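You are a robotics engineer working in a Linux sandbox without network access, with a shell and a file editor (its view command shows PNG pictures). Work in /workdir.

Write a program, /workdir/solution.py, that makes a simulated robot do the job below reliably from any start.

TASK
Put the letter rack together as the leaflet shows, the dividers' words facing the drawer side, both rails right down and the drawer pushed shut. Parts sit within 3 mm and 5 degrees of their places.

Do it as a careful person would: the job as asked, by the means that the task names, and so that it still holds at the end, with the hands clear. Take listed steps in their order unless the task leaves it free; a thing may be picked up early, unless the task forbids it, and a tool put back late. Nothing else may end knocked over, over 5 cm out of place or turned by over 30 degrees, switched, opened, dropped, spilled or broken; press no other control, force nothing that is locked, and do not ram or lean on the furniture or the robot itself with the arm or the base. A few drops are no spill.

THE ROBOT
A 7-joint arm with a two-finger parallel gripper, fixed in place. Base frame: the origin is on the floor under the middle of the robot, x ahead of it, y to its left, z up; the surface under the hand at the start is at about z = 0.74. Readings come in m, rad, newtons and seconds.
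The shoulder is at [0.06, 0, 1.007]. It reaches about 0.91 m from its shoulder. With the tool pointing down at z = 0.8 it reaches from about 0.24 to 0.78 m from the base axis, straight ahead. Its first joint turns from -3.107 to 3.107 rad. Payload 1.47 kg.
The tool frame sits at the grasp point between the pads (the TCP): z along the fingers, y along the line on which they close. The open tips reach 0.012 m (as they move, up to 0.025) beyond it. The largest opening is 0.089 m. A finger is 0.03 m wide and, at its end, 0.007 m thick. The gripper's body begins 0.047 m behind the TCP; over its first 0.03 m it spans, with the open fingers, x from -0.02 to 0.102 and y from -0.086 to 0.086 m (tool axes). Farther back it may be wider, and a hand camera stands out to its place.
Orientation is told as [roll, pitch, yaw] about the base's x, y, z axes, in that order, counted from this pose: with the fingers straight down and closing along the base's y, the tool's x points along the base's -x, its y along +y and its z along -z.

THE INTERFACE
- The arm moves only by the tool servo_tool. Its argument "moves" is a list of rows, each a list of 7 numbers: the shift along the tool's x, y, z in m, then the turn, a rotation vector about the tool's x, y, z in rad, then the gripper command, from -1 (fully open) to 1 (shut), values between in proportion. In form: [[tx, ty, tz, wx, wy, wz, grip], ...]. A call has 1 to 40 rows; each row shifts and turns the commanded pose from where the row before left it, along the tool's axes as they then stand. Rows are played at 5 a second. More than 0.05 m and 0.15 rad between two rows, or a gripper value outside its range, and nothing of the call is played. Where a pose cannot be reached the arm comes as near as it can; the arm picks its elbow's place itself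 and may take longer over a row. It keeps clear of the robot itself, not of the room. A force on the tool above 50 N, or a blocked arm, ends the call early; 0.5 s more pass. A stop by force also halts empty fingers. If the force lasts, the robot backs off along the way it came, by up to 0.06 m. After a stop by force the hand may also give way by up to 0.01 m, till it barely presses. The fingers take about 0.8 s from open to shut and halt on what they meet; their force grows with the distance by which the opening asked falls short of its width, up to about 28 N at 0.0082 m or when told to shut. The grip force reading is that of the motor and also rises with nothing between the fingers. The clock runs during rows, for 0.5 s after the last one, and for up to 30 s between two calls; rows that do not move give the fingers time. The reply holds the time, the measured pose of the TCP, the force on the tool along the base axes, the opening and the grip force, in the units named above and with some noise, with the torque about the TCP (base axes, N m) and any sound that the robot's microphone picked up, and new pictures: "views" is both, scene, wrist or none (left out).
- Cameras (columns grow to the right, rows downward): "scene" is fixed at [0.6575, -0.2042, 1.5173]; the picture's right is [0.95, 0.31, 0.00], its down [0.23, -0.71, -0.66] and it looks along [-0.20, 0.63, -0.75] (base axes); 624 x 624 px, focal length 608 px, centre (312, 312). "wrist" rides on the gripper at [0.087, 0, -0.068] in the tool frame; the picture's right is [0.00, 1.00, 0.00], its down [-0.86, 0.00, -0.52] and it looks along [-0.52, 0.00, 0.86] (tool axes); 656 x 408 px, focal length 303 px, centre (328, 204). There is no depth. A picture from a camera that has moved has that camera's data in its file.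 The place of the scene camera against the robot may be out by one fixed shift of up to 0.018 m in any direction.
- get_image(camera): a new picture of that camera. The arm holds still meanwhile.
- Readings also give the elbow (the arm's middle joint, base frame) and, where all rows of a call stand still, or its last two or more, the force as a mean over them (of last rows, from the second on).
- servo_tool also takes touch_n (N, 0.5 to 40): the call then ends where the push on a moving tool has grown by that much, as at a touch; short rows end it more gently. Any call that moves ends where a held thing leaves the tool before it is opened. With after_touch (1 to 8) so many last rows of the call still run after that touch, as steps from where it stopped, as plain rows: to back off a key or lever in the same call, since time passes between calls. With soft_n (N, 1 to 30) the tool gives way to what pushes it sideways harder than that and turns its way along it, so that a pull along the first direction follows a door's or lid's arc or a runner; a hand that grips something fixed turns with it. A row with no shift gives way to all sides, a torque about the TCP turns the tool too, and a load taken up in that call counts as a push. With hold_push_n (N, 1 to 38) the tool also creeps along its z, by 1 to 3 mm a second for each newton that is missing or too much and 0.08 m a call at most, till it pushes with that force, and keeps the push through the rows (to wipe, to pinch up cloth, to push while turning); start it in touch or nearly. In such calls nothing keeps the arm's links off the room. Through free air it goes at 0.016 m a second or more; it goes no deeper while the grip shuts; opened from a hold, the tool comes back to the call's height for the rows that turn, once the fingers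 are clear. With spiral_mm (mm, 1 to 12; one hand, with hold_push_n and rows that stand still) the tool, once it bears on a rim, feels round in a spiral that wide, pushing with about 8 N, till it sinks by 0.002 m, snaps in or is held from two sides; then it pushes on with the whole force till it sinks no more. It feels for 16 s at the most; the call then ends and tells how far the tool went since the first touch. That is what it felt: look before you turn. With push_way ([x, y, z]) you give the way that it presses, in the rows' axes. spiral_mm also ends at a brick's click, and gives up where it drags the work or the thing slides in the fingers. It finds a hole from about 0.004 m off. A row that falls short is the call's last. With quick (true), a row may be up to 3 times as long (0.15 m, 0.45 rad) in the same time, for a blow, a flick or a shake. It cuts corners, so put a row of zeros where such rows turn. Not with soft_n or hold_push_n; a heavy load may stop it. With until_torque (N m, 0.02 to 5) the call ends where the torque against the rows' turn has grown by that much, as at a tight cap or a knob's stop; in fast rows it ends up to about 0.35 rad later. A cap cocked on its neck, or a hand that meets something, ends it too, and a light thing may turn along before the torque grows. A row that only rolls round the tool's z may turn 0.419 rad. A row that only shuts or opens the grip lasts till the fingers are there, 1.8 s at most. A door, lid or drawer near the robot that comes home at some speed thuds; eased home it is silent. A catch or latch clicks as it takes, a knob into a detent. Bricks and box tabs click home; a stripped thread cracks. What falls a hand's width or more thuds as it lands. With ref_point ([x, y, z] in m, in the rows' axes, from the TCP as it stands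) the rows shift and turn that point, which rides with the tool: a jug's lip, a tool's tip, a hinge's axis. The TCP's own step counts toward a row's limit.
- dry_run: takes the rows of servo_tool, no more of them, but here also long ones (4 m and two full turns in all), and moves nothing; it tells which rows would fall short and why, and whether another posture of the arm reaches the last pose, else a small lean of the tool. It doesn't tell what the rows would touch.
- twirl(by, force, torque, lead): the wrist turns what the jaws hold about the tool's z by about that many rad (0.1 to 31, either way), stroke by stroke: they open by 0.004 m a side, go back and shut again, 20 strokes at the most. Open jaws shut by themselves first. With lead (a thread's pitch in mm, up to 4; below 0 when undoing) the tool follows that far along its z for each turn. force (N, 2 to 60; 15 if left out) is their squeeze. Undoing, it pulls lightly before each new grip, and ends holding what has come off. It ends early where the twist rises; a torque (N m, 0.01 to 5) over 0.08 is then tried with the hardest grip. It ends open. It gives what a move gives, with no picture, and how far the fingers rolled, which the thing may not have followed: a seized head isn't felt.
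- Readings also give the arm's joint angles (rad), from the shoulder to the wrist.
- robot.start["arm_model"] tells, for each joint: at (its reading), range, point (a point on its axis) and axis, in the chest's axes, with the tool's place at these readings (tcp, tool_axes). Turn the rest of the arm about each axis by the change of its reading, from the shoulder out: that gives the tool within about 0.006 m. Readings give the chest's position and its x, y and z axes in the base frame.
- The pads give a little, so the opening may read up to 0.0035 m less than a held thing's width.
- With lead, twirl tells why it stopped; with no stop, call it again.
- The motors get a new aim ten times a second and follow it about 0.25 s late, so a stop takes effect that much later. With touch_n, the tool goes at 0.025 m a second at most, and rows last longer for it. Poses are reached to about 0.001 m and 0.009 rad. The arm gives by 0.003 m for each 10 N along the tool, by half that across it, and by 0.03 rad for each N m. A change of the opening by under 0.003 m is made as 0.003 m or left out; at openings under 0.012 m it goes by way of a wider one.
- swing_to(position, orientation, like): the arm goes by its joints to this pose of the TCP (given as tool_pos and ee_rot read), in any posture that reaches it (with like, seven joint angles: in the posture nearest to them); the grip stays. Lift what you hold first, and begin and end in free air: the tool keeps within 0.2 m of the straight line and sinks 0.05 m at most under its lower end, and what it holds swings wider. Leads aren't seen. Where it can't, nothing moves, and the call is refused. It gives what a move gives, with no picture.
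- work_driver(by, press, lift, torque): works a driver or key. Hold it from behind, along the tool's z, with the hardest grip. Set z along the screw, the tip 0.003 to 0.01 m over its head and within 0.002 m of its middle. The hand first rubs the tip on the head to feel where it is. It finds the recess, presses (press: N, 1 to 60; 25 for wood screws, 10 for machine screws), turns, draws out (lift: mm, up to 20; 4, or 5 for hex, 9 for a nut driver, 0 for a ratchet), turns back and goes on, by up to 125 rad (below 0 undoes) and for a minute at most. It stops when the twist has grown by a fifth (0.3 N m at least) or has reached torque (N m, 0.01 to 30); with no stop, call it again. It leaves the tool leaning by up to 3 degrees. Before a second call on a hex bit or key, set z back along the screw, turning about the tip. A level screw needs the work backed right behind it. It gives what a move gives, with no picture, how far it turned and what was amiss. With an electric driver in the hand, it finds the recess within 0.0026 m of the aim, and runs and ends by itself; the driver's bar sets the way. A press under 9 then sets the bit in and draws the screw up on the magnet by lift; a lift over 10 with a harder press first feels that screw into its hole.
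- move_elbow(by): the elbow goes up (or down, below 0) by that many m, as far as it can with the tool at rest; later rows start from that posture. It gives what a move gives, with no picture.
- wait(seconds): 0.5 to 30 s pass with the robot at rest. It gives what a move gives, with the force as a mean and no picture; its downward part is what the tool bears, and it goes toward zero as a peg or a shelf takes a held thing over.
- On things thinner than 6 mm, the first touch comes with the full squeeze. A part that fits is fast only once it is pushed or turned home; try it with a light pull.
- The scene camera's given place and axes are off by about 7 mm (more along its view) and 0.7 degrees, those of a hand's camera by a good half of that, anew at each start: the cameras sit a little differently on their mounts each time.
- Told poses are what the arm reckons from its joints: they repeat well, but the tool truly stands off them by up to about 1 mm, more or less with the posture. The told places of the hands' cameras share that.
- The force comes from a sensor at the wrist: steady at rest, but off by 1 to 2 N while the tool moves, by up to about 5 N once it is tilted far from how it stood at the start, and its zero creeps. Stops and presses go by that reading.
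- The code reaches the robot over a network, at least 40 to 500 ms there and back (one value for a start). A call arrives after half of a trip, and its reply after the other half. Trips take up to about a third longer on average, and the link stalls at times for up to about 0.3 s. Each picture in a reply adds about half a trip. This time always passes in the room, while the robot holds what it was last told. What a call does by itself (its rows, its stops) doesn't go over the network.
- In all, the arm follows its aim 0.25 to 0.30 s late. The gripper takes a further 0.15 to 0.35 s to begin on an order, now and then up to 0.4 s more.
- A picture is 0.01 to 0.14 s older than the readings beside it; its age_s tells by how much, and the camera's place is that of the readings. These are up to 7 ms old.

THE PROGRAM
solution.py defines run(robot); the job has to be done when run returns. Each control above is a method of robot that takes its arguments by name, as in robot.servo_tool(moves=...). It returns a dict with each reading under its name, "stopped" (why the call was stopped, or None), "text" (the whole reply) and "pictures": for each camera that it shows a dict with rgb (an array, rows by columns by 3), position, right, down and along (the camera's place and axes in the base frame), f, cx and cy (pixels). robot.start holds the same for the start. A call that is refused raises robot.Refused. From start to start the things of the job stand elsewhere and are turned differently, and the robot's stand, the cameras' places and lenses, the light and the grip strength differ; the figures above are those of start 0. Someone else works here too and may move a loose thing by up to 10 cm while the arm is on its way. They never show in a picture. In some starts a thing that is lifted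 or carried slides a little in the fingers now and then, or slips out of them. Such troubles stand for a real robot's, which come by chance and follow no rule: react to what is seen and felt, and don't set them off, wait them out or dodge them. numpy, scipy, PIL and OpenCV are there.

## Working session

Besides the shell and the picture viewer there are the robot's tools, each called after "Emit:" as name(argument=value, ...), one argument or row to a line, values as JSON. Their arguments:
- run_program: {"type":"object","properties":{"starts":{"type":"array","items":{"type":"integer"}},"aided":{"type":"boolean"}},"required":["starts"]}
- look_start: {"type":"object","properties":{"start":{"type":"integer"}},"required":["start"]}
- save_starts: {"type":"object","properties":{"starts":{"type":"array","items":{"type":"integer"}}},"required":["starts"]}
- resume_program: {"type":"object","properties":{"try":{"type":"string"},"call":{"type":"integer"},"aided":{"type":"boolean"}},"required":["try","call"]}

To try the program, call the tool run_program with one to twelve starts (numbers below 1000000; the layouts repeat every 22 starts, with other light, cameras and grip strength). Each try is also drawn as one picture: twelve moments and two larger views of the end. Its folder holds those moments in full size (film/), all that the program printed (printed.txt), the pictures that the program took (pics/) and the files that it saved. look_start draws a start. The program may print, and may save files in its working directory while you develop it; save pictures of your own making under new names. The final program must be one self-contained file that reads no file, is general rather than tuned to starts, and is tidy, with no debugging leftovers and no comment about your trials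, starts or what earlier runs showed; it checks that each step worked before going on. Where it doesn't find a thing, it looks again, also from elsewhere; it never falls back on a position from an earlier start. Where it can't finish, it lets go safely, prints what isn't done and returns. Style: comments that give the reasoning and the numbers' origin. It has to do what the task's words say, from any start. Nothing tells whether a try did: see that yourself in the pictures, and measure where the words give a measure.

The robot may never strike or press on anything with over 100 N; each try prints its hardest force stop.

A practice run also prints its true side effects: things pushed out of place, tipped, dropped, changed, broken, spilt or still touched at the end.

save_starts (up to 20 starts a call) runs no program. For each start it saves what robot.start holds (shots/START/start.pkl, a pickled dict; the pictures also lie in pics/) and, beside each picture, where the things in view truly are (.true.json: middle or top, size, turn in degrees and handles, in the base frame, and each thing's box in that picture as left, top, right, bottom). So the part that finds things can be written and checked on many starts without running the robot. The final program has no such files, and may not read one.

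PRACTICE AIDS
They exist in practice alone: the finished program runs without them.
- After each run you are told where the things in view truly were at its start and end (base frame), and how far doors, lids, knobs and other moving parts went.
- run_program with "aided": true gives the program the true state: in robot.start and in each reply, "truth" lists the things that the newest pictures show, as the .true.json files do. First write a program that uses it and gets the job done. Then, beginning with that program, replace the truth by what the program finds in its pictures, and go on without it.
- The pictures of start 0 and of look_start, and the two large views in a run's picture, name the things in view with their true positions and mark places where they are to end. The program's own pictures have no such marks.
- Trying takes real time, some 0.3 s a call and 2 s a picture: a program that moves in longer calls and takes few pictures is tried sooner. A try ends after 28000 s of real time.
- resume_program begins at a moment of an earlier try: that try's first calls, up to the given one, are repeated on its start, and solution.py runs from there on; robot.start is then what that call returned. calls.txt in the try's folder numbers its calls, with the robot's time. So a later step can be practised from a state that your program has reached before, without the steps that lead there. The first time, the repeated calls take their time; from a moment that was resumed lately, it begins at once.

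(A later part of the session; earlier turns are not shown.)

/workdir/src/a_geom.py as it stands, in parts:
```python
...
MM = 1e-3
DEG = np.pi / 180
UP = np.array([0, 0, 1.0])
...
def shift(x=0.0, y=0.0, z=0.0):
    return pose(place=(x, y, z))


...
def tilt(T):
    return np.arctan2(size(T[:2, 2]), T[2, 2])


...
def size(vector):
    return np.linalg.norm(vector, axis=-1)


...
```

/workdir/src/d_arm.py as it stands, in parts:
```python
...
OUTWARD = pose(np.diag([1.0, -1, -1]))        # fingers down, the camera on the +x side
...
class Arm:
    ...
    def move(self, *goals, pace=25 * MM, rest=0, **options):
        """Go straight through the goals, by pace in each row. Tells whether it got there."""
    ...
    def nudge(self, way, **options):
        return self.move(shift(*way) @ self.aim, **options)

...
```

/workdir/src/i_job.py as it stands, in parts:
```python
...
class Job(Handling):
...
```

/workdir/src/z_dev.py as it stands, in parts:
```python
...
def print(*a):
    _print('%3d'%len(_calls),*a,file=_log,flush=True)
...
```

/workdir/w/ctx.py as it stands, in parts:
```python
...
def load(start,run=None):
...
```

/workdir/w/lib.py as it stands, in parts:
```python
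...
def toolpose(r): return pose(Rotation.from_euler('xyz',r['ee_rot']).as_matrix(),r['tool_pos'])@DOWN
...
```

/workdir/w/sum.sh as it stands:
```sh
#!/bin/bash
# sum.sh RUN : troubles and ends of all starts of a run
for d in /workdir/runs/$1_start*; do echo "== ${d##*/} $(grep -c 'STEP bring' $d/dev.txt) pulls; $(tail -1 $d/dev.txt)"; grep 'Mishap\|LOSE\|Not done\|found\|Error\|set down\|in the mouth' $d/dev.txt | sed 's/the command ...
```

Emit:
run_program(
  starts=[26,27,28,29,30,31,32,33,34,35,36,37],
)

```text
start 26: the program ran to its end; ended at 692 s after 259 calls; force stops 0; side effects: none; picture: runs/021_start26/film.png
truly, at the start (base frame, m): letter rack base middle [0.486, 0.375, 0.761], turned -48.0 degrees; red divider middle [0.31, 0.559, 0.784], turned -46.0 degrees; yellow divider middle [0.27, 0.522, 0.794], turned -46.0 degrees; green divider middle [0.39, 0.635, 0.804], turned -46.0 degrees; blue divider middle [0.35, 0.597, 0.814], turned -46.0 degrees; notched rail middle [0.673, 0.254, 0.766], turned 37.0 degrees; notched rail middle [0.702, 0.214, 0.766], turned 37.0 degrees; pen cup middle [0.815, 0.204, 0.783], turned -53.0 degrees; stamp drawer middle [0.716, 0.13, 0.759], turned -53.0 degrees; divider tray middle [0.339, 0.587, 0.749], turned -46.0 degrees
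truly, at the end (base frame, m): letter rack base middle [0.487, 0.375, 0.761], turned -48.0 degrees; red divider middle [0.43, 0.37, 0.807], turned -48.0 degrees; yellow divider middle [0.452, 0.39, 0.817], turned -48.0 degrees; green divider middle [0.474, 0.41, 0.827], turned -48.0 degrees; blue divider middle [0.496, 0.43, 0.837], turned -48.0 degrees; notched rail middle [0.416, 0.452, 0.802], turned 42.0 degrees; notched rail middle [0.509, 0.348, 0.802], turned 42.0 degrees; pen cup middle [0.559, 0.324, 0.812], turned -19.0 degrees; stamp drawer middle [0.518, 0.288, 0.761], turned -48.0 degrees; fittings tray middle [0.726, 0.207, 0.749], turned -53.0 degrees; leaflet middle [0.735, 0.594, 0.873], turned -39.0 degrees; divider tray middle [0.327, 0.567, 0.749], turned -46.0 degrees

start 27: the program ran to its end; ended at 924 s after 317 calls; force stops 0; side effects: none; picture: runs/021_start27/film.png
truly, at the start (base frame, m): letter rack base middle [0.473, 0.474, 0.761], turned -73.0 degrees; red divider middle [0.248, 0.636, 0.784], turned -41.0 degrees; yellow divider middle [0.212, 0.595, 0.794], turned -41.0 degrees; green divider middle [0.321, 0.719, 0.804], turned -41.0 degrees; blue divider middle [0.285, 0.677, 0.814], turned -41.0 degrees; notched rail middle [0.652, 0.337, 0.766], turned 32.0 degrees; notched rail middle [0.679, 0.295, 0.766], turned 32.0 degrees; pen cup middle [0.791, 0.277, 0.783], turned -58.0 degrees; stamp drawer middle [0.686, 0.211, 0.759], turned -58.0 degrees; divider tray middle [0.275, 0.666, 0.749], turned -41.0 degrees
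truly, at the end (base frame, m): letter rack base middle [0.423, 0.404, 0.761], turned -95.0 degrees; red divider middle [0.381, 0.443, 0.807], turned -95.0 degrees; yellow divider middle [0.411, 0.441, 0.817], turned -95.0 degrees; green divider middle [0.441, 0.438, 0.827], turned -95.0 degrees; blue divider middle [0.471, 0.436, 0.837], turned -95.0 degrees; notched rail middle [0.432, 0.509, 0.802], turned -4.0 degrees; notched rail middle [0.42, 0.369, 0.802], turned -5.0 degrees; pen cup middle [0.436, 0.318, 0.812], turned -33.0 degrees; stamp drawer middle [0.382, 0.323, 0.761], turned -95.0 degrees; fittings tray middle [0.702, 0.286, 0.749], turned -58.0 degrees

start 28: the program ran to its end; ended at 842 s after 278 calls; force stops 0; side effects: none; picture: runs/021_start28/film.png
truly, at the start (base frame, m): letter rack base middle [0.479, 0.394, 0.761], turned -123.0 degrees; red divider middle [0.298, 0.574, 0.784], turned -60.0 degrees; yellow divider middle [0.251, 0.547, 0.794], turned -60.0 degrees; green divider middle [0.393, 0.63, 0.804], turned -60.0 degrees; blue divider middle [0.346, 0.602, 0.814], turned -60.0 degrees; notched rail middle [0.677, 0.281, 0.766], turned 31.0 degrees; notched rail middle [0.703, 0.238, 0.766], turned 31.0 degrees; pen cup middle [0.814, 0.217, 0.783], turned -59.0 degrees; stamp drawer middle [0.708, 0.153, 0.759], turned -59.0 degrees; divider tray middle [0.333, 0.595, 0.749], turned -60.0 degrees
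truly, at the end (base frame, m): letter rack base middle [0.482, 0.361, 0.761], turned -116.0 degrees; red divider middle [0.457, 0.412, 0.807], turned -116.0 degrees; yellow divider middle [0.484, 0.399, 0.817], turned -116.0 degrees; green divider middle [0.511, 0.386, 0.827], turned -116.0 degrees; blue divider middle [0.538, 0.373, 0.837], turned -116.0 degrees; notched rail middle [0.528, 0.455, 0.802], turned 154.0 degrees; notched rail middle [0.466, 0.329, 0.802], turned -26.0 degrees; pen cup middle [0.463, 0.276, 0.812], turned -66.0 degrees; stamp drawer middle [0.414, 0.3, 0.761], turned -116.0 degrees; fittings tray middle [0.726, 0.228, 0.749], turned -59.0 degrees; divider tray middle [0.321, 0.576, 0.749], turned -59.0 degrees

start 29: the program ran to its end; ended at 804 s after 270 calls; force stops 0; side effects: none; picture: runs/021_start29/film.png
truly, at the start (base frame, m): letter rack base middle [0.595, 0.402, 0.761], turned 133.0 degrees; red divider middle [0.35, 0.534, 0.784], turned -42.0 degrees; yellow divider middle [0.313, 0.493, 0.794], turned -42.0 degrees; green divider middle [0.424, 0.616, 0.804], turned -42.0 degrees; blue divider middle [0.387, 0.575, 0.814], turned -42.0 degrees; notched rail middle [0.71, 0.219, 0.766], turned 47.0 degrees; notched rail middle [0.746, 0.185, 0.766], turned 47.0 degrees; pen cup middle [0.859, 0.196, 0.783], turned -43.0 degrees; stamp drawer middle [0.774, 0.105, 0.759], turned -43.0 degrees; divider tray middle [0.377, 0.564, 0.749], turned -42.0 degrees
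truly, at the end (base frame, m): letter rack base middle [0.482, 0.225, 0.761], turned -149.0 degrees; red divider middle [0.489, 0.282, 0.807], turned -149.0 degrees; yellow divider middle [0.504, 0.256, 0.817], turned -149.0 degrees; green divider middle [0.52, 0.231, 0.827], turned -149.0 degrees; blue divider middle [0.535, 0.205, 0.837], turned -149.0 degrees; notched rail middle [0.572, 0.279, 0.802], turned -59.0 degrees; notched rail middle [0.452, 0.207, 0.802], turned -59.0 degrees; pen cup middle [0.419, 0.165, 0.812], turned -27.0 degrees; stamp drawer middle [0.392, 0.211, 0.761], turned -149.0 degrees; fittings tray middle [0.771, 0.182, 0.749], turned -43.0 degrees

start 30: the program ran to its end; ended at 809 s after 277 calls; force stops 0; side effects: none; picture: runs/021_start30/film.png
truly, at the start (base frame, m): letter rack base middle [0.556, 0.427, 0.761], turned -89.0 degrees; red divider middle [0.312, 0.583, 0.784], turned -51.0 degrees; yellow divider middle [0.269, 0.548, 0.794], turned -51.0 degrees; green divider middle [0.397, 0.652, 0.804], turned -51.0 degrees; blue divider middle [0.354, 0.617, 0.814], turned -51.0 degrees; notched rail middle [0.675, 0.27, 0.766], turned 42.0 degrees; notched rail middle [0.708, 0.233, 0.766], turned 42.0 degrees; pen cup middle [0.821, 0.233, 0.783], turned -48.0 degrees; stamp drawer middle [0.728, 0.151, 0.759], turned -48.0 degrees; fittings tray middle [0.732, 0.228, 0.749], turned -48.0 degrees
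truly, at the end (base frame, m): letter rack base middle [0.509, 0.353, 0.761], turned -93.0 degrees; red divider middle [0.466, 0.391, 0.807], turned -93.0 degrees; yellow divider middle [0.496, 0.389, 0.817], turned -93.0 degrees; green divider middle [0.526, 0.387, 0.827], turned -93.0 degrees; blue divider middle [0.556, 0.386, 0.837], turned -93.0 degrees; notched rail middle [0.514, 0.458, 0.802], turned 177.0 degrees; notched rail middle [0.507, 0.318, 0.802], turned -3.0 degrees; pen cup middle [0.524, 0.267, 0.812], turned -42.0 degrees; stamp drawer middle [0.47, 0.271, 0.761], turned -93.0 degrees; fittings tray middle [0.732, 0.228, 0.749], turned -48.0 degrees; divider tray middle [0.343, 0.608, 0.749], turned -51.0 degrees

start 31: the program ran to its end; ended at 869 s after 324 calls; force stops 0; side effects: none; picture: runs/021_start31/film.png
truly, at the start (base frame, m): letter rack base middle [0.684, 0.033, 0.761], turned 180.0 degrees; red divider middle [0.615, 0.255, 0.784], turned -86.0 degrees; yellow divider middle [0.561, 0.251, 0.794], turned -86.0 degrees; green divider middle [0.725, 0.262, 0.804], turned -86.0 degrees; blue divider middle [0.67, 0.259, 0.814], turned -86.0 degrees; notched rail middle [0.658, -0.225, 0.766], turned 6.0 degrees; notched rail middle [0.664, -0.274, 0.766], turned 6.0 degrees; pen cup middle [0.757, -0.339, 0.783], turned -84.0 degrees; stamp drawer middle [0.633, -0.353, 0.759], turned -84.0 degrees; divider tray middle [0.655, 0.258, 0.749], turned -86.0 degrees
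truly, at the end (base frame, m): letter rack base middle [0.614, -0.037, 0.761], turned -161.0 degrees; red divider middle [0.633, 0.017, 0.807], turned -161.0 degrees; yellow divider middle [0.642, -0.011, 0.817], turned -161.0 degrees; green divider middle [0.652, -0.04, 0.827], turned -161.0 degrees; blue divider middle [0.662, -0.068, 0.837], turned -161.0 degrees; notched rail middle [0.713, -0.003, 0.802], turned 109.0 degrees; notched rail middle [0.581, -0.048, 0.802], turned -71.0 degrees; pen cup middle [0.54, -0.085, 0.812], turned -57.0 degrees; stamp drawer middle [0.523, -0.033, 0.761], turned -161.0 degrees; fittings tray middle [0.681, -0.293, 0.749], turned -84.0 degrees; divider tray middle [0.634, 0.249, 0.749], turned -86.0 degrees

start 32: the program ran to its end; ended at 975 s after 352 calls; force stops 0; side effects: none; picture: runs/021_start32/film.png
truly, at the start (base frame, m): letter rack base middle [0.559, 0.403, 0.761], turned 137.0 degrees; red divider middle [0.326, 0.562, 0.784], turned -41.0 degrees; yellow divider middle [0.289, 0.52, 0.794], turned -41.0 degrees; green divider middle [0.398, 0.645, 0.804], turned -41.0 degrees; blue divider middle [0.362, 0.603, 0.814], turned -41.0 degrees; notched rail middle [0.684, 0.233, 0.766], turned 57.0 degrees; notched rail middle [0.726, 0.206, 0.766], turned 57.0 degrees; pen cup middle [0.835, 0.237, 0.783], turned -33.0 degrees; stamp drawer middle [0.768, 0.132, 0.759], turned -33.0 degrees
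truly, at the end (base frame, m): letter rack base middle [0.488, 0.256, 0.761], turned -149.0 degrees; red divider middle [0.496, 0.312, 0.807], turned -149.0 degrees; yellow divider middle [0.511, 0.287, 0.817], turned -149.0 degrees; green divider middle [0.526, 0.261, 0.827], turned -149.0 degrees; blue divider middle [0.542, 0.235, 0.837], turned -149.0 degrees; notched rail middle [0.579, 0.309, 0.802], turned -59.0 degrees; notched rail middle [0.459, 0.237, 0.802], turned -59.0 degrees; pen cup middle [0.426, 0.195, 0.812], turned -21.0 degrees; stamp drawer middle [0.398, 0.242, 0.761], turned -149.0 degrees; divider tray middle [0.354, 0.591, 0.749], turned -41.0 degrees; fittings tray middle [0.751, 0.208, 0.749], turned -33.0 degrees

start 33: the program ran to its end; ended at 866 s after 283 calls; force stops 0; side effects: none; picture: runs/021_start33/film.png
truly, at the start (base frame, m): letter rack base middle [0.614, -0.042, 0.761], turned -8.0 degrees; red divider middle [0.619, 0.285, 0.784], turned -88.0 degrees; yellow divider middle [0.564, 0.282, 0.794], turned -88.0 degrees; green divider middle [0.729, 0.289, 0.804], turned -88.0 degrees; blue divider middle [0.674, 0.287, 0.814], turned -88.0 degrees; notched rail middle [0.676, -0.222, 0.766], turned -3.0 degrees; notched rail middle [0.673, -0.272, 0.766], turned -3.0 degrees; pen cup middle [0.754, -0.352, 0.783], turned -93.0 degrees; stamp drawer middle [0.63, -0.344, 0.759], turned -93.0 degrees; fittings tray middle [0.687, -0.293, 0.749], turned -93.0 degrees
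truly, at the end (base frame, m): letter rack base middle [0.578, 0.003, 0.761], turned 17.0 degrees; red divider middle [0.557, -0.05, 0.807], turned 17.0 degrees; yellow divider middle [0.548, -0.021, 0.817], turned 17.0 degrees; green divider middle [0.54, 0.007, 0.827], turned 17.0 degrees; blue divider middle [0.531, 0.036, 0.837], turned 17.0 degrees; notched rail middle [0.611, 0.013, 0.802], turned -73.0 degrees; notched rail middle [0.477, -0.028, 0.802], turned -73.0 degrees; pen cup middle [0.653, 0.047, 0.812], turned -71.0 degrees; stamp drawer middle [0.669, -0.005, 0.761], turned 17.0 degrees; leaflet middle [0.932, -0.017, 0.873], turned -90.0 degrees; divider tray middle [0.658, 0.287, 0.749], turned -87.0 degrees; fittings tray middle [0.687, -0.293, 0.749], turned -93.0 degrees

start 34: the program ran to its end; ended at 1017 s after 327 calls; force stops 1, the hardest at 50 N; side effects: none; picture: runs/021_start34/film.png
truly, at the start (base frame, m): letter rack base middle [0.537, 0.468, 0.761], turned 99.0 degrees; red divider middle [0.255, 0.621, 0.784], turned -52.0 degrees; yellow divider middle [0.211, 0.587, 0.794], turned -52.0 degrees; green divider middle [0.341, 0.689, 0.804], turned -52.0 degrees; blue divider middle [0.298, 0.655, 0.814], turned -52.0 degrees; notched rail middle [0.654, 0.294, 0.766], turned 31.0 degrees; notched rail middle [0.68, 0.252, 0.766], turned 31.0 degrees; pen cup middle [0.791, 0.232, 0.783], turned -59.0 degrees; stamp drawer middle [0.685, 0.167, 0.759], turned -59.0 degrees; fittings tray middle [0.703, 0.242, 0.749], turned -59.0 degrees
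truly, at the end (base frame, m): letter rack base middle [0.393, 0.294, 0.761], turned -156.0 degrees; red divider middle [0.406, 0.349, 0.807], turned -156.0 degrees; yellow divider middle [0.419, 0.322, 0.817], turned -156.0 degrees; green divider middle [0.431, 0.295, 0.827], turned -156.0 degrees; blue divider middle [0.444, 0.267, 0.837], turned -156.0 degrees; notched rail middle [0.489, 0.337, 0.802], turned 114.0 degrees; notched rail middle [0.361, 0.28, 0.802], turned 114.0 degrees; pen cup middle [0.324, 0.24, 0.812], turned -33.0 degrees; stamp drawer middle [0.302, 0.29, 0.761], turned -156.0 degrees

start 35: the program ran to its end; ended at 811 s after 293 calls; force stops 0; side effects: none; picture: runs/021_start35/film.png
truly, at the start (base frame, m): letter rack base middle [0.705, 0.002, 0.761], turned -17.0 degrees; red divider middle [0.624, 0.26, 0.784], turned -95.0 degrees; yellow divider middle [0.57, 0.265, 0.794], turned -95.0 degrees; green divider middle [0.734, 0.25, 0.804], turned -95.0 degrees; blue divider middle [0.679, 0.255, 0.814], turned -95.0 degrees; notched rail middle [0.647, -0.225, 0.766], turned 13.0 degrees; notched rail middle [0.658, -0.274, 0.766], turned 13.0 degrees; pen cup middle [0.757, -0.329, 0.783], turned -77.0 degrees; stamp drawer middle [0.636, -0.356, 0.759], turned -77.0 degrees; fittings tray middle [0.677, -0.29, 0.749], turned -77.0 degrees
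truly, at the end (base frame, m): letter rack base middle [0.631, 0.042, 0.761], turned -4.0 degrees; red divider middle [0.593, -0.001, 0.807], turned -4.0 degrees; yellow divider middle [0.595, 0.029, 0.817], turned -4.0 degrees; green divider middle [0.598, 0.059, 0.827], turned -4.0 degrees; blue divider middle [0.6, 0.089, 0.837], turned -4.0 degrees; notched rail middle [0.666, 0.039, 0.802], turned 85.0 degrees; notched rail middle [0.527, 0.049, 0.802], turned -94.0 degrees; pen cup middle [0.718, 0.055, 0.812], turned -38.0 degrees; stamp drawer middle [0.713, 0.001, 0.761], turned -4.0 degrees; leaflet middle [0.961, 0.007, 0.873], turned -91.0 degrees; divider tray middle [0.639, 0.249, 0.749], turned -95.0 degrees; fittings tray middle [0.677, -0.291, 0.749], turned -78.0 degrees

start 36: the program ran to its end; ended at 787 s after 287 calls; force stops 0; side effects: none; picture: runs/021_start36/film.png
truly, at the start (base frame, m): letter rack base middle [0.641, 0.045, 0.761], turned 166.0 degrees; red divider middle [0.631, 0.311, 0.784], turned -76.0 degrees; yellow divider middle [0.578, 0.297, 0.794], turned -76.0 degrees; green divider middle [0.738, 0.337, 0.804], turned -76.0 degrees; blue divider middle [0.684, 0.324, 0.814], turned -76.0 degrees; notched rail middle [0.67, -0.182, 0.766], turned -3.0 degrees; notched rail middle [0.667, -0.232, 0.766], turned -3.0 degrees; pen cup middle [0.749, -0.311, 0.783], turned -93.0 degrees; stamp drawer middle [0.625, -0.305, 0.759], turned -93.0 degrees; fittings tray middle [0.681, -0.253, 0.749], turned -93.0 degrees
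truly, at the end (base frame, m): letter rack base middle [0.528, -0.005, 0.761], turned 180.0 degrees; red divider middle [0.564, 0.039, 0.807], turned 179.0 degrees; yellow divider middle [0.564, 0.01, 0.817], turned 180.0 degrees; green divider middle [0.563, -0.021, 0.827], turned 180.0 degrees; blue divider middle [0.563, -0.051, 0.837], turned 180.0 degrees; notched rail middle [0.494, -0.005, 0.802], turned 90.0 degrees; notched rail middle [0.633, -0.006, 0.802], turned 90.0 degrees; pen cup middle [0.443, -0.024, 0.812], turned -72.0 degrees; stamp drawer middle [0.443, 0.029, 0.761], turned 180.0 degrees; fittings tray middle [0.681, -0.253, 0.749], turned -93.0 degrees

start 37: the program ran to its end; ended at 802 s after 278 calls; force stops 0; side effects: none; picture: runs/021_start37/film.png
truly, at the start (base frame, m): letter rack base middle [0.537, 0.416, 0.761], turned -123.0 degrees; red divider middle [0.32, 0.573, 0.784], turned -49.0 degrees; yellow divider middle [0.279, 0.537, 0.794], turned -49.0 degrees; green divider middle [0.402, 0.646, 0.804], turned -49.0 degrees; blue divider middle [0.361, 0.609, 0.814], turned -49.0 degrees; notched rail middle [0.656, 0.259, 0.766], turned 52.0 degrees; notched rail middle [0.695, 0.228, 0.766], turned 52.0 degrees; pen cup middle [0.807, 0.249, 0.783], turned -38.0 degrees; stamp drawer middle [0.73, 0.151, 0.759], turned -38.0 degrees
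truly, at the end (base frame, m): letter rack base middle [0.513, 0.339, 0.761], turned -110.0 degrees; red divider middle [0.483, 0.388, 0.807], turned -110.0 degrees; yellow divider middle [0.511, 0.378, 0.817], turned -110.0 degrees; green divider middle [0.539, 0.367, 0.827], turned -110.0 degrees; blue divider middle [0.568, 0.357, 0.837], turned -110.0 degrees; notched rail middle [0.55, 0.438, 0.802], turned -20.0 degrees; notched rail middle [0.501, 0.307, 0.802], turned -20.0 degrees; pen cup middle [0.503, 0.253, 0.812], turned -27.0 degrees; stamp drawer middle [0.451, 0.271, 0.761], turned -110.0 degrees; fittings tray middle [0.72, 0.228, 0.749], turned -38.0 degrees; divider tray middle [0.351, 0.598, 0.749], turned -48.0 degrees
```

```bash
cd /workdir && w/sum.sh 021; grep -n 'pulled\|pin\|against\|pull ' runs/021_start34/dev.txt | cut -c1-140; grep -i 'force' runs/021_start34/calls.txt | head -3
```

```text
== 021_start26 0 pulls; 259 real 672 cpu 51 sim 691 FINISHED
187   LOSE drawer  [716.195 130.334   6.777]
187 Mishap: the fingers met something at the drawer
198   found drawer [18.454 35.722 -1.241] 5.535667289576107 0.35379321796391494
== 021_start27 1 pulls; 317 real 878 cpu 62 sim 924 FINISHED
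 39   LOSE green divider  [298.186 654.509   7.607]
 46   found green divider [-3.51  -4.808  0.572] 8.17903663403252 9.805413087704794
 77   set down at [0.159 0.391 0.74 ] 0.0 [ 1.157  0.426  0.787  0.257  0.113 -1.157]
 81   set down [-0.253  1.57   1.015  0.22   0.142  0.028] [-0.03 -0.23  1.21]
243   LOSE drawer  [686.29  210.077   6.504]
243 Mishap: the fingers met something at the drawer
254   found drawer [ 3.071 52.523 -1.005] 5.4988992010427395 0.2774521254452594
== 021_start28 1 pulls; 278 real 830 cpu 47 sim 842 FINISHED
237 Mishap: the pen cup does not find its way in
239   set down at [0.482 0.102 0.739] 0.0 [ 0.236  0.43   0.806  0.033 -0.356  0.114]
243   set down [ 0.085 -0.5    5.017  0.148 -0.214  0.278] [-0.86  0.27  1.94]
== 021_start29 2 pulls; 270 real 782 cpu 49 sim 803 FINISHED
== 021_start30 1 pulls; 277 real 739 cpu 43 sim 808 FINISHED
 18   LOSE base  [555.543 426.132   0.   ]
 18 Mishap: the fingers did not find the base's recess
 28   found base [-47.654 -74.283   0.172] 0.17174818487764032 0.04569577350041367
== 021_start31 1 pulls; 324 real 889 cpu 51 sim 869 FINISHED
216 Mishap: the second rail does not find its way in
218   set down at [ 0.43  -0.205  0.74 ] 0.0 [-0.425  0.438  0.789 -0.005 -0.008  1.122]
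222   set down [-1.057  0.587  4.801 -0.108 -0.358  0.039] [-0.57  0.2  -0.09]
== 021_start32 2 pulls; 352 real 918 cpu 77 sim 975 FINISHED
 46 Mishap: the hand was stopped on its way (stopped in row 2: the held thing left the tool; 
 47   LOSE blue divider held [362.039 604.554  51.993]
 55   found blue divider [  1.426  -0.82  -44.912] 7.080202618592102 0.22820111547416935
251   LOSE drawer  [769.63  130.822   6.698]
251 Mishap: the fingers met something at the drawer
262   found drawer [ 8.106 45.955 -0.941] 5.757310021468398 0.2446282841322223
280 Mishap: the hand was stopped on its way (stopped in row 17: the held thing left the tool; 
281   LOSE drawer held [650.43  426.99  131.663]
289   found drawer [  -3.653  -14.419 -131.975] -0.31199312166074744 0.4446614693912488
== 021_start33 3 pulls; 283 real 823 cpu 56 sim 866 FINISHED
== 021_start34 4 pulls; 327 real 948 cpu 54 sim 1017 FINISHED
 18   LOSE base  [537.657 468.293   0.   ]
 18 Mishap: the fingers did not find the base's recess
 28   found base [-27.214 -49.906  -0.008] -0.008418360838424732 0.04915661954173466
 98 Mishap: the blue divider has slid in the fingers
100   set down at [0.484 0.137 0.739] 0.0 [ 0.312  0.444  0.884 -0.002 -0.022  0.046]
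104   set down [ 0.032 -0.208  3.818  0.009  0.035 -0.066] [ 0.18 -0.1   0.76]
== 021_start35 4 pulls; 293 real 774 cpu 59 sim 811 FINISHED
140   LOSE red divider  [597.989 234.246   8.924]
140 Mishap: the red divider is not where it was
150   found red divider [ 1.773 18.616 -1.644] 7.280690592286088 0.27843058283727196
== 021_start36 1 pulls; 287 real 749 cpu 56 sim 787 FINISHED
 29   LOSE yellow divider  [588.064 278.577   6.587]
 29 Mishap: the yellow divider is not where it was
 38   found yellow divider [-9.186 17.946  1.047] 7.634001915929223 0.3107181419655014
== 021_start37 2 pulls; 278 real 774 cpu 47 sim 802 FINISHED
 18   LOSE base  [537.907 416.045   0.   ]
 18 Mishap: the fingers did not find the base's recess
 28   found base [-13.964  51.071  -0.269] -0.268663633868349 0.06652425793846957
15: 13   pull 1: (-113-113j) cost 170 gone 160
16: 13   pull 2: (-139-80j) cost 110 gone 320
17: 13   pull 3: (-116-31j) cost 18 gone 400
18: 18   pin True 7.734198023551686
36: 36   pull 1: (-121-70j) cost 118 gone 140
37: 36   pull 2: (-121-70j) cost 83 gone 300
38: 36   pull 3: (-120+0j) cost 18 gone 420
39: 41   pin True 1.053017043552651
40: 42     pulled stopped in row 10: t [-0.1  0.3  0.4] [-25.   -0.8  -0.2]
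41: 43     pulled stopped in row 16: t [0.3 0.  0. ] [-41.7  -3.8   0.3]
42: 44     pulled stopped in row 11: t [-0.8 -0.1  1.2] [-22.5  -0.6   0. ]
43: 45     pulled None [10.  -4.   8.2] [-31.2   0.6   0.5]
45: 49   against the guess [ 9.631 -1.049  0.171  0.007  0.098 -0.632]
47: 49   pull 1: (-41-155j) cost 127 gone 160
48: 49   pull 2: (-80-139j) cost 14 gone 300
49: 54   pin True 1.0115388930979075
50: 55     pulled stopped in row 26: t [-0.2 -0.4  0.7] [-44.5 -74.7   0.1]
51: 56     pulled stopped in row 6: th [-0.2 -0.1  0.1] [-4.4 -7.9 -0.2]
52: 57     pulled None [4.7 6.5 5.8] [-29.5 -62.2   0.2]
54: 61   against the guess [ 2.152 -2.28  -0.284 -0.033 -0.034  0.896]
56: 61   pull 1: (36-135j) cost 5 gone 140
57: 66   pin True 1.3568899370691723
58: 67     pulled stopped in row 29: t [-0.2  0.   0.1] [  30.1 -101.    -0.2]
59: 68     pulled None [-3.7  7.   7.2] [ 10.1 -37.3  -0.1]
61: 72   against the guess [4.893 3.528 0.194 0.01  0.024 0.482]
```

```bash
cd /workdir/w && cat > q.py <<'E'
from ctx import *
L,J,view,state=load('34','021')
for n,(name,k,r) in enumerate(L['calls'],1):
    if r.get('stopped') and 'as much as was asked' not in r['stopped'] or 39<=n<=45 or 55<=n<=56: print(n,name,len(k.get('moves',[])),{a:b for a,b in k.items() if a!='moves'},'\n   ',r['text'][:600].replace('\n',' | '))
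E
python q.py; cat ../runs/021_start34/printed.txt | tail -5
```

```text
39 servo_tool 5 {'touch_n': 8} 
    t: 134.9 | tool_pos: [0.4793, 0.5024, 0.8236] | ee_rot: [-0.001, 0.0, 2.447] | wrist_force: [0.1, 0.2, 0.0] | wrist_torque: [-0.02, 0.02, 0.0] | opening: 0.0 | finger_force: 22.4 | joint angles: [0.892, 0.782, -0.024, 1.323, 0.021, 1.035, 1.559] | elbow: [0.2141, 0.1891, 1.178] | joints allow a turn about the tool's z of: [1.745, -5.061] | chest position: [-0.0001, 0.0001, 1.0071] | chest axes: [[1.0, 0.0, 0.0], [0.0, 1.0, 0.0], [0.0, 0.0, 1.0]]
40 servo_tool 2 {} 
    t: 136.2 | tool_pos: [0.4794, 0.5024, 0.8236] | ee_rot: [-0.001, 0.0, 2.447] | wrist_force: [0.0, 0.0, -0.1] | mean force: [0.08, 0.08, -0.1] | wrist_torque: [0.0, 0.01, 0.0] | opening: 0.0 | finger_force: 22.4 | joint angles: [0.892, 0.782, -0.026, 1.323, 0.021, 1.035, 1.559] | elbow: [0.2141, 0.1891, 1.178] | joints allow a turn about the tool's z of: [1.745, -5.061] | chest position: [-0.0001, 0.0001, 1.0071] | chest axes: [[1.0, 0.0, 0.0], [0.0, 1.0, 0.0], [0.0, 0.0, 1.0]]
41 servo_tool 15 {'touch_n': 4} 
    t: 140.0 | tool_pos: [0.479, 0.5022, 0.7997] | ee_rot: [-0.001, 0.0, 2.447] | wrist_force: [-0.1, -0.3, 0.4] | wrist_torque: [0.01, 0.03, 0.0] | opening: 0.0 | finger_force: 22.1 | joint angles: [0.894, 0.815, -0.024, 1.339, 0.023, 0.988, 1.559] | elbow: [0.2169, 0.193, 1.1699] | joints allow a turn about the tool's z of: [1.745, -5.061] | chest position: [-0.0001, 0.0001, 1.0071] | chest axes: [[1.0, 0.0, 0.0], [0.0, 1.0, 0.0], [0.0, 0.0, 1.0]] | stopped in row 14: the force on the tool changed by as much as was asked; the commanded pose now lies on the row's line, as far along as the tool got
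42 servo_tool 33 {'hold_push_n': 6, 'touch_n': 25} 
    t: 142.8 | tool_pos: [0.454, 0.5014, 0.7995] | ee_rot: [-0.018, 0.005, 2.438] | wrist_force: [-0.1, 0.3, 0.4] | wrist_torque: [-0.03, -0.01, -0.01] | opening: 0.0 | finger_force: 22.5 | joint angles: [0.929, 0.742, -0.028, 1.47, 0.016, 0.915, 1.6] | elbow: [0.2031, 0.1879, 1.1878] | joints allow a turn about the tool's z of: [1.745, -5.061] | chest position: [-0.0002, 0.0001, 1.0071] | chest axes: [[1.0, 0.0001, 0.0], [-0.0001, 1.0, 0.0], [0.0, 0.0, 1.0]] | stopped in row 10: the force on the tool changed by as much as was asked; the commanded pose now lies on the row's line, as far along as the tool got
43 servo_tool 27 {'hold_push_n': 6, 'touch_n': 25} 
    t: 146.9 | tool_pos: [0.4123, 0.4976, 0.7998] | ee_rot: [-0.031, 0.017, 2.426] | wrist_force: [0.3, 0.0, 0.0] | wrist_torque: [0.0, 0.04, 0.0] | opening: 0.0 | finger_force: 22.1 | joint angles: [0.99, 0.641, -0.035, 1.646, 0.0, 0.826, 1.679] | elbow: [0.1809, 0.1809, 1.2101] | joints allow a turn about the tool's z of: [1.92, -5.236] | chest position: [-0.0001, 0.0001, 1.0071] | chest axes: [[1.0, 0.0001, 0.0], [-0.0001, 1.0, 0.0], [0.0, 0.0, 1.0]] | stopped in row 16: the force on the tool changed by as much as was asked; the commanded pose now lies on the row's line, as far along as the tool got
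44 servo_tool 17 {'hold_push_n': 6, 'touch_n': 25} 
    t: 149.9 | tool_pos: [0.3898, 0.497, 0.7998] | ee_rot: [-0.046, 0.026, 2.41] | wrist_force: [-0.8, -0.1, 1.2] | wrist_torque: [0.03, 0.03, 0.0] | opening: 0.0 | finger_force: 21.5 | joint angles: [1.03, 0.593, -0.042, 1.73, -0.014, 0.778, 1.737] | elbow: [0.1679, 0.177, 1.2211] | joints allow a turn about the tool's z of: [1.92, -5.411] | chest position: [-0.0001, 0.0001, 1.0071] | chest axes: [[1.0, 0.0001, 0.0], [-0.0001, 1.0, 0.0], [0.0, 0.0, 1.0]] | stopped in row 11: the force on the tool changed by as much as was asked; the commanded pose now lies on the row's line, as far along as the tool got
45 servo_tool 11 {'hold_push_n': 6, 'touch_n': 25} 
    t: 153.1 | tool_pos: [0.3586, 0.4976, 0.8003] | ee_rot: [-0.059, 0.037, 2.4] | wrist_force: [10.0, -4.0, 8.2] | wrist_torque: [-0.03, -0.12, -0.02] | opening: 0.0 | finger_force: 21.6 | joint angles: [1.087, 0.541, -0.049, 1.82, -0.035, 0.731, 1.812] | elbow: [0.153, 0.172, 1.231] | joints allow a turn about the tool's z of: [1.92, -5.411] | chest position: [0.0, -0.0001, 1.0071] | chest axes: [[1.0, 0.0, -0.0001], [0.0, 1.0, 0.0002], [0.0001, -0.0002, 1.0]]
55 servo_tool 40 {'hold_push_n': 6, 'touch_n': 25} 
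    t: 183.9 | tool_pos: [0.3192, 0.4335, 0.7998] | ee_rot: [-0.022, -0.005, 2.609] | wrist_force: [-0.2, -0.4, 0.7] | wrist_torque: [-0.02, -0.01, -0.01] | opening: 0.0 | finger_force: 21.7 | joint angles: [1.012, 0.349, 0.019, 2.121, -0.003, 0.649, 1.564] | elbow: [0.139, 0.127, 1.2639] | joints allow a turn about the tool's z of: [1.92, -5.236] | chest position: [-0.0001, -0.0, 1.0071] | chest axes: [[1.0, 0.0, 0.0], [0.0, 1.0, 0.0001], [0.0, -0.0001, 1.0]] | stopped in row 26: the force on the tool changed by as much as was asked; the commanded pose now lies on the row's line, as far along as the tool got
56 servo_tool 22 {'hold_push_n': 6, 'touch_n': 25} 
    t: 185.9 | tool_pos: [0.3148, 0.4256, 0.7996] | ee_rot: [-0.04, -0.002, 2.609] | wrist_force: [-0.2, -0.1, 0.1] | wrist_torque: [0.0, -0.02, -0.01] | opening: 0.0 | finger_force: 22.4 | joint angles: [1.011, 0.318, 0.019, 2.175, -0.005, 0.609, 1.567] | elbow: [0.134, 0.1201, 1.2689] | joints allow a turn about the tool's z of: [1.92, -5.236] | chest position: [-0.0001, -0.0, 1.0071] | chest axes: [[1.0, 0.0, 0.0], [0.0, 1.0, 0.0], [0.0, 0.0, 1.0]] | stopped in row 6: the force on the tool changed by as much as was asked; the commanded pose now lies on the row's line, as far along as the tool got
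67 servo_tool 38 {'hold_push_n': 6, 'touch_n': 25} 
    t: 222.3 | tool_pos: [0.3186, 0.2719, 0.7996] | ee_rot: [0.0, -0.002, 2.597] | wrist_force: [-0.2, 0.0, 0.1] | wrist_torque: [-0.02, -0.04, 0.0] | opening: 0.0 | finger_force: 22.2 | joint angles: [0.794, 0.012, 0.016, 2.587, 0.002, 0.545, 1.353] | elbow: [0.0989, 0.0401, 1.2991] | joints allow a turn about the tool's z of: [1.571, -4.363] | chest position: [0.0, 0.0001, 1.0071] | chest axes: [[1.0, 0.0, -0.0001], [0.0, 1.0, 0.0], [0.0001, 0.0, 1.0]] | stops so far: 1, the hardest at 50 N | stopped in row 29: the force on the tool passed its limit at 50 N (the readings are from after the stop); the commanded pose is no
```

```bash
cd /workdir/w && cat > q.py <<'E'
from ctx import *
import itertools
rows=[]
for d in sorted(glob.glob('/workdir/runs/02[01]_*')):
    L=pickle.load(open(d+'/log.pkl','rb')); C=L['calls']
    idx=[n for n,(name,k,r) in enumerate(C) if 'hold_push_n' in k]
    for _,g in itertools.groupby(enumerate(idx),lambda e:e[1]-e[0]):
        g=[n for _,n in g]; A=toolpose(C[g[0]-1][2]); B=toolpose(C[g[-1]][2]); w=(B-A)[:3,3]; loc=A[:3,:3].T@w
        print(d[-11:],'len %3.0f'%(size(w)/MM),'jolts',sum(bool(C[n][2]['stopped']) for n in g),'angle to tool x %3.0f'%(np.arctan2(abs(loc[1]),abs(loc[0]))/DEG),'lean %2.0f'%(tilt(A@OUTWARD)/DEG),'at',[round(size((toolpose(C[n][2])-A)[:3,3])/MM) for n in g[:-1]],'F',C[g[-1]][2]['wrist_force'])
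E
python q.py
```

```text
020_start22 len  87 jolts 0 angle to tool x  63 lean  0 at [] F [4.3, 4.7, 5.8]
020_start22 len  25 jolts 0 angle to tool x  75 lean  0 at [] F [7.7, 6.3, 4.9]
020_start22 len 105 jolts 0 angle to tool x  89 lean  1 at [] F [8.6, 2.7, 5.4]
020_start23 len  84 jolts 1 angle to tool x  70 lean  0 at [66] F [7.4, 5.5, 6.7]
020_start24 len 103 jolts 1 angle to tool x   5 lean  0 at [91] F [-3.9, 6.0, 4.3]
020_start24 len  84 jolts 2 angle to tool x  40 lean  0 at [37, 75] F [7.9, -1.6, 5.0]
020_start24 len  84 jolts 1 angle to tool x   7 lean  0 at [79] F [-4.6, 7.9, 6.9]
020_start24 len  64 jolts 0 angle to tool x  42 lean  0 at [] F [8.8, -1.9, 7.3]
020_start24 len  66 jolts 0 angle to tool x  52 lean  0 at [] F [8.5, 2.3, 6.0]
020_start25 len  86 jolts 0 angle to tool x  50 lean  0 at [] F [2.0, 9.0, 8.2]
020_start25 len 125 jolts 0 angle to tool x  76 lean  0 at [] F [9.4, 2.7, 2.4]
020_start25 len 129 jolts 0 angle to tool x  42 lean  0 at [] F [-7.5, 0.3, 4.9]
021_start27 len 126 jolts 0 angle to tool x  86 lean  0 at [] F [3.7, 7.4, 7.5]
021_start28 len  45 jolts 0 angle to tool x  24 lean  0 at [] F [-1.6, 9.2, 5.0]
021_start29 len 163 jolts 1 angle to tool x  74 lean  0 at [64] F [5.9, 7.8, 6.7]
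021_start29 len 162 jolts 3 angle to tool x  53 lean  1 at [31, 89, 142] F [2.7, 9.8, 8.6]
021_start31 len 123 jolts 2 angle to tool x  31 lean  0 at [66, 104] F [5.1, 9.3, 7.1]
021_start32 len 145 jolts 2 angle to tool x  76 lean  0 at [33, 104] F [4.3, 7.9, 7.1]
021_start32 len 141 jolts 2 angle to tool x  41 lean  1 at [11, 77] F [1.4, 10.5, 7.4]
021_start33 len  24 jolts 0 angle to tool x  35 lean  0 at [] F [4.0, -6.3, 6.1]
021_start33 len  25 jolts 0 angle to tool x  32 lean  0 at [] F [4.1, -5.6, 3.8]
021_start33 len  63 jolts 1 angle to tool x  46 lean  0 at [31] F [5.4, -4.5, 5.8]
021_start34 len 120 jolts 3 angle to tool x  42 lean  0 at [25, 67, 89] F [10.0, -4.0, 8.2]
021_start34 len 165 jolts 2 angle to tool x  88 lean  0 at [87, 96] F [4.7, 6.5, 5.8]
021_start34 len 144 jolts 1 angle to tool x  42 lean  1 at [105] F [-3.7, 7.0, 7.2]
021_start35 len  84 jolts 0 angle to tool x  29 lean  6 at [] F [4.8, -6.3, 6.3]
021_start35 len 123 jolts 2 angle to tool x  20 lean  0 at [45, 70] F [3.2, 7.8, 4.6]
021_start35 len  24 jolts 0 angle to tool x  47 lean  0 at [] F [5.7, 6.4, 4.3]
021_start35 len 126 jolts 0 angle to tool x  18 lean  0 at [] F [3.6, -6.2, 4.3]
021_start36 len 144 jolts 3 angle to tool x  65 lean  0 at [37, 59, 84] F [7.6, 4.9, 12.7]
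021_start37 len 143 jolts 4 angle to tool x  41 lean  0 at [22, 63, 96, 122] F [-1.4, 10.8, 7.2]
```

```bash
cd /workdir && cat > w/drill.py <<'E'
def _drag(self, goal):
    arm=self.arm
    arm.nudge(1.0*MM*UP)
    while True:
        start=arm.tool
        there=arm.move(shift(*(goal-arm.aim)[:2,3])@arm.aim,pace=4*MM,touch_n=18)
        print("    pulled",arm.stopped and arm.stopped[:20],arm.force,(arm.tool-start)[:3,3]/MM,(arm.tool-goal)[2,3]/MM)
        if there or size((arm.tool-start)[:2,3])<2*MM or abs((arm.tool-goal)[2,3])>5*MM: return
Job.drag=_drag
def _stop(s,p): s.finished=True
Job.fetch=_stop
E
```

```text
(no output)
```

Emit:
run_program(
  starts=[37,34,29,32],
)

```text
start 37: the program ran to its end; ended at 223 s after 79 calls; force stops 0; side effects: none; picture: runs/022_start37/film.png
truly, at the start (base frame, m): letter rack base middle [0.537, 0.416, 0.761], turned -123.0 degrees; red divider middle [0.32, 0.573, 0.784], turned -49.0 degrees; yellow divider middle [0.279, 0.537, 0.794], turned -49.0 degrees; green divider middle [0.402, 0.646, 0.804], turned -49.0 degrees; blue divider middle [0.361, 0.609, 0.814], turned -49.0 degrees; notched rail middle [0.656, 0.259, 0.766], turned 52.0 degrees; notched rail middle [0.695, 0.228, 0.766], turned 52.0 degrees; pen cup middle [0.807, 0.249, 0.783], turned -38.0 degrees; stamp drawer middle [0.73, 0.151, 0.759], turned -38.0 degrees
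truly, at the end (base frame, m): letter rack base middle [0.522, 0.317, 0.761], turned -115.0 degrees; red divider middle [0.32, 0.573, 0.784], turned -49.0 degrees; yellow divider middle [0.279, 0.537, 0.794], turned -49.0 degrees; green divider middle [0.402, 0.646, 0.804], turned -49.0 degrees; blue divider middle [0.361, 0.609, 0.814], turned -49.0 degrees; notched rail middle [0.656, 0.259, 0.766], turned 52.0 degrees; notched rail middle [0.695, 0.228, 0.766], turned 52.0 degrees; pen cup middle [0.807, 0.249, 0.783], turned -38.0 degrees; stamp drawer middle [0.73, 0.151, 0.759], turned -38.0 degrees; fittings tray middle [0.72, 0.228, 0.749], turned -38.0 degrees; divider tray middle [0.35, 0.599, 0.749], turned -49.0 degrees; leaflet middle [0.734, 0.612, 0.873], turned -49.0 degrees

start 34: the program ran to its end; ended at 376 s after 120 calls; force stops 0; side effects: none; picture: runs/022_start34/film.png
truly, at the start (base frame, m): letter rack base middle [0.537, 0.468, 0.761], turned 99.0 degrees; red divider middle [0.255, 0.621, 0.784], turned -52.0 degrees; yellow divider middle [0.211, 0.587, 0.794], turned -52.0 degrees; green divider middle [0.341, 0.689, 0.804], turned -52.0 degrees; blue divider middle [0.298, 0.655, 0.814], turned -52.0 degrees; notched rail middle [0.654, 0.294, 0.766], turned 31.0 degrees; notched rail middle [0.68, 0.252, 0.766], turned 31.0 degrees; pen cup middle [0.791, 0.232, 0.783], turned -59.0 degrees; stamp drawer middle [0.685, 0.167, 0.759], turned -59.0 degrees; fittings tray middle [0.703, 0.242, 0.749], turned -59.0 degrees
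truly, at the end (base frame, m): letter rack base middle [0.49, 0.451, 0.761], turned 125.0 degrees; red divider middle [0.234, 0.573, 0.784], turned -51.0 degrees; yellow divider middle [0.191, 0.537, 0.794], turned -51.0 degrees; green divider middle [0.319, 0.643, 0.804], turned -51.0 degrees; blue divider middle [0.276, 0.608, 0.814], turned -51.0 degrees; notched rail middle [0.654, 0.294, 0.766], turned 31.0 degrees; notched rail middle [0.68, 0.252, 0.766], turned 31.0 degrees; pen cup middle [0.791, 0.232, 0.783], turned -59.0 degrees; stamp drawer middle [0.685, 0.167, 0.759], turned -59.0 degrees; divider tray middle [0.264, 0.598, 0.749], turned -51.0 degrees

start 29: the program ran to its end; ended at 317 s after 104 calls; force stops 0; side effects: none; picture: runs/022_start29/film.png
truly, at the start (base frame, m): letter rack base middle [0.595, 0.402, 0.761], turned 133.0 degrees; red divider middle [0.35, 0.534, 0.784], turned -42.0 degrees; yellow divider middle [0.313, 0.493, 0.794], turned -42.0 degrees; green divider middle [0.424, 0.616, 0.804], turned -42.0 degrees; blue divider middle [0.387, 0.575, 0.814], turned -42.0 degrees; notched rail middle [0.71, 0.219, 0.766], turned 47.0 degrees; notched rail middle [0.746, 0.185, 0.766], turned 47.0 degrees; pen cup middle [0.859, 0.196, 0.783], turned -43.0 degrees; stamp drawer middle [0.774, 0.105, 0.759], turned -43.0 degrees; divider tray middle [0.377, 0.564, 0.749], turned -42.0 degrees
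truly, at the end (base frame, m): letter rack base middle [0.559, 0.338, 0.761], turned 169.0 degrees; red divider middle [0.35, 0.534, 0.784], turned -42.0 degrees; yellow divider middle [0.313, 0.493, 0.794], turned -42.0 degrees; green divider middle [0.424, 0.616, 0.804], turned -42.0 degrees; blue divider middle [0.387, 0.575, 0.814], turned -42.0 degrees; notched rail middle [0.71, 0.219, 0.766], turned 47.0 degrees; notched rail middle [0.746, 0.185, 0.766], turned 47.0 degrees; pen cup middle [0.859, 0.196, 0.783], turned -43.0 degrees; stamp drawer middle [0.774, 0.105, 0.759], turned -43.0 degrees; fittings tray middle [0.771, 0.182, 0.749], turned -43.0 degrees; leaflet middle [0.778, 0.542, 0.873], turned -49.0 degrees; divider tray middle [0.377, 0.564, 0.749], turned -42.0 degrees

start 32: the program ran to its end; ended at 288 s after 103 calls; force stops 0; side effects: none; picture: runs/022_start32/film.png
truly, at the start (base frame, m): letter rack base middle [0.559, 0.403, 0.761], turned 137.0 degrees; red divider middle [0.326, 0.562, 0.784], turned -41.0 degrees; yellow divider middle [0.289, 0.52, 0.794], turned -41.0 degrees; green divider middle [0.398, 0.645, 0.804], turned -41.0 degrees; blue divider middle [0.362, 0.603, 0.814], turned -41.0 degrees; notched rail middle [0.684, 0.233, 0.766], turned 57.0 degrees; notched rail middle [0.726, 0.206, 0.766], turned 57.0 degrees; pen cup middle [0.835, 0.237, 0.783], turned -33.0 degrees; stamp drawer middle [0.768, 0.132, 0.759], turned -33.0 degrees
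truly, at the end (base frame, m): letter rack base middle [0.513, 0.299, 0.761], turned -168.0 degrees; red divider middle [0.326, 0.562, 0.784], turned -41.0 degrees; yellow divider middle [0.289, 0.52, 0.794], turned -41.0 degrees; notched rail middle [0.684, 0.233, 0.766], turned 57.0 degrees; notched rail middle [0.726, 0.206, 0.766], turned 57.0 degrees; pen cup middle [0.835, 0.237, 0.783], turned -33.0 degrees; stamp drawer middle [0.768, 0.132, 0.759], turned -33.0 degrees; divider tray middle [0.352, 0.592, 0.749], turned -41.0 degrees; fittings tray middle [0.751, 0.208, 0.749], turned -33.0 degrees; leaflet middle [0.722, 0.64, 0.873], turned -44.0 degrees
```

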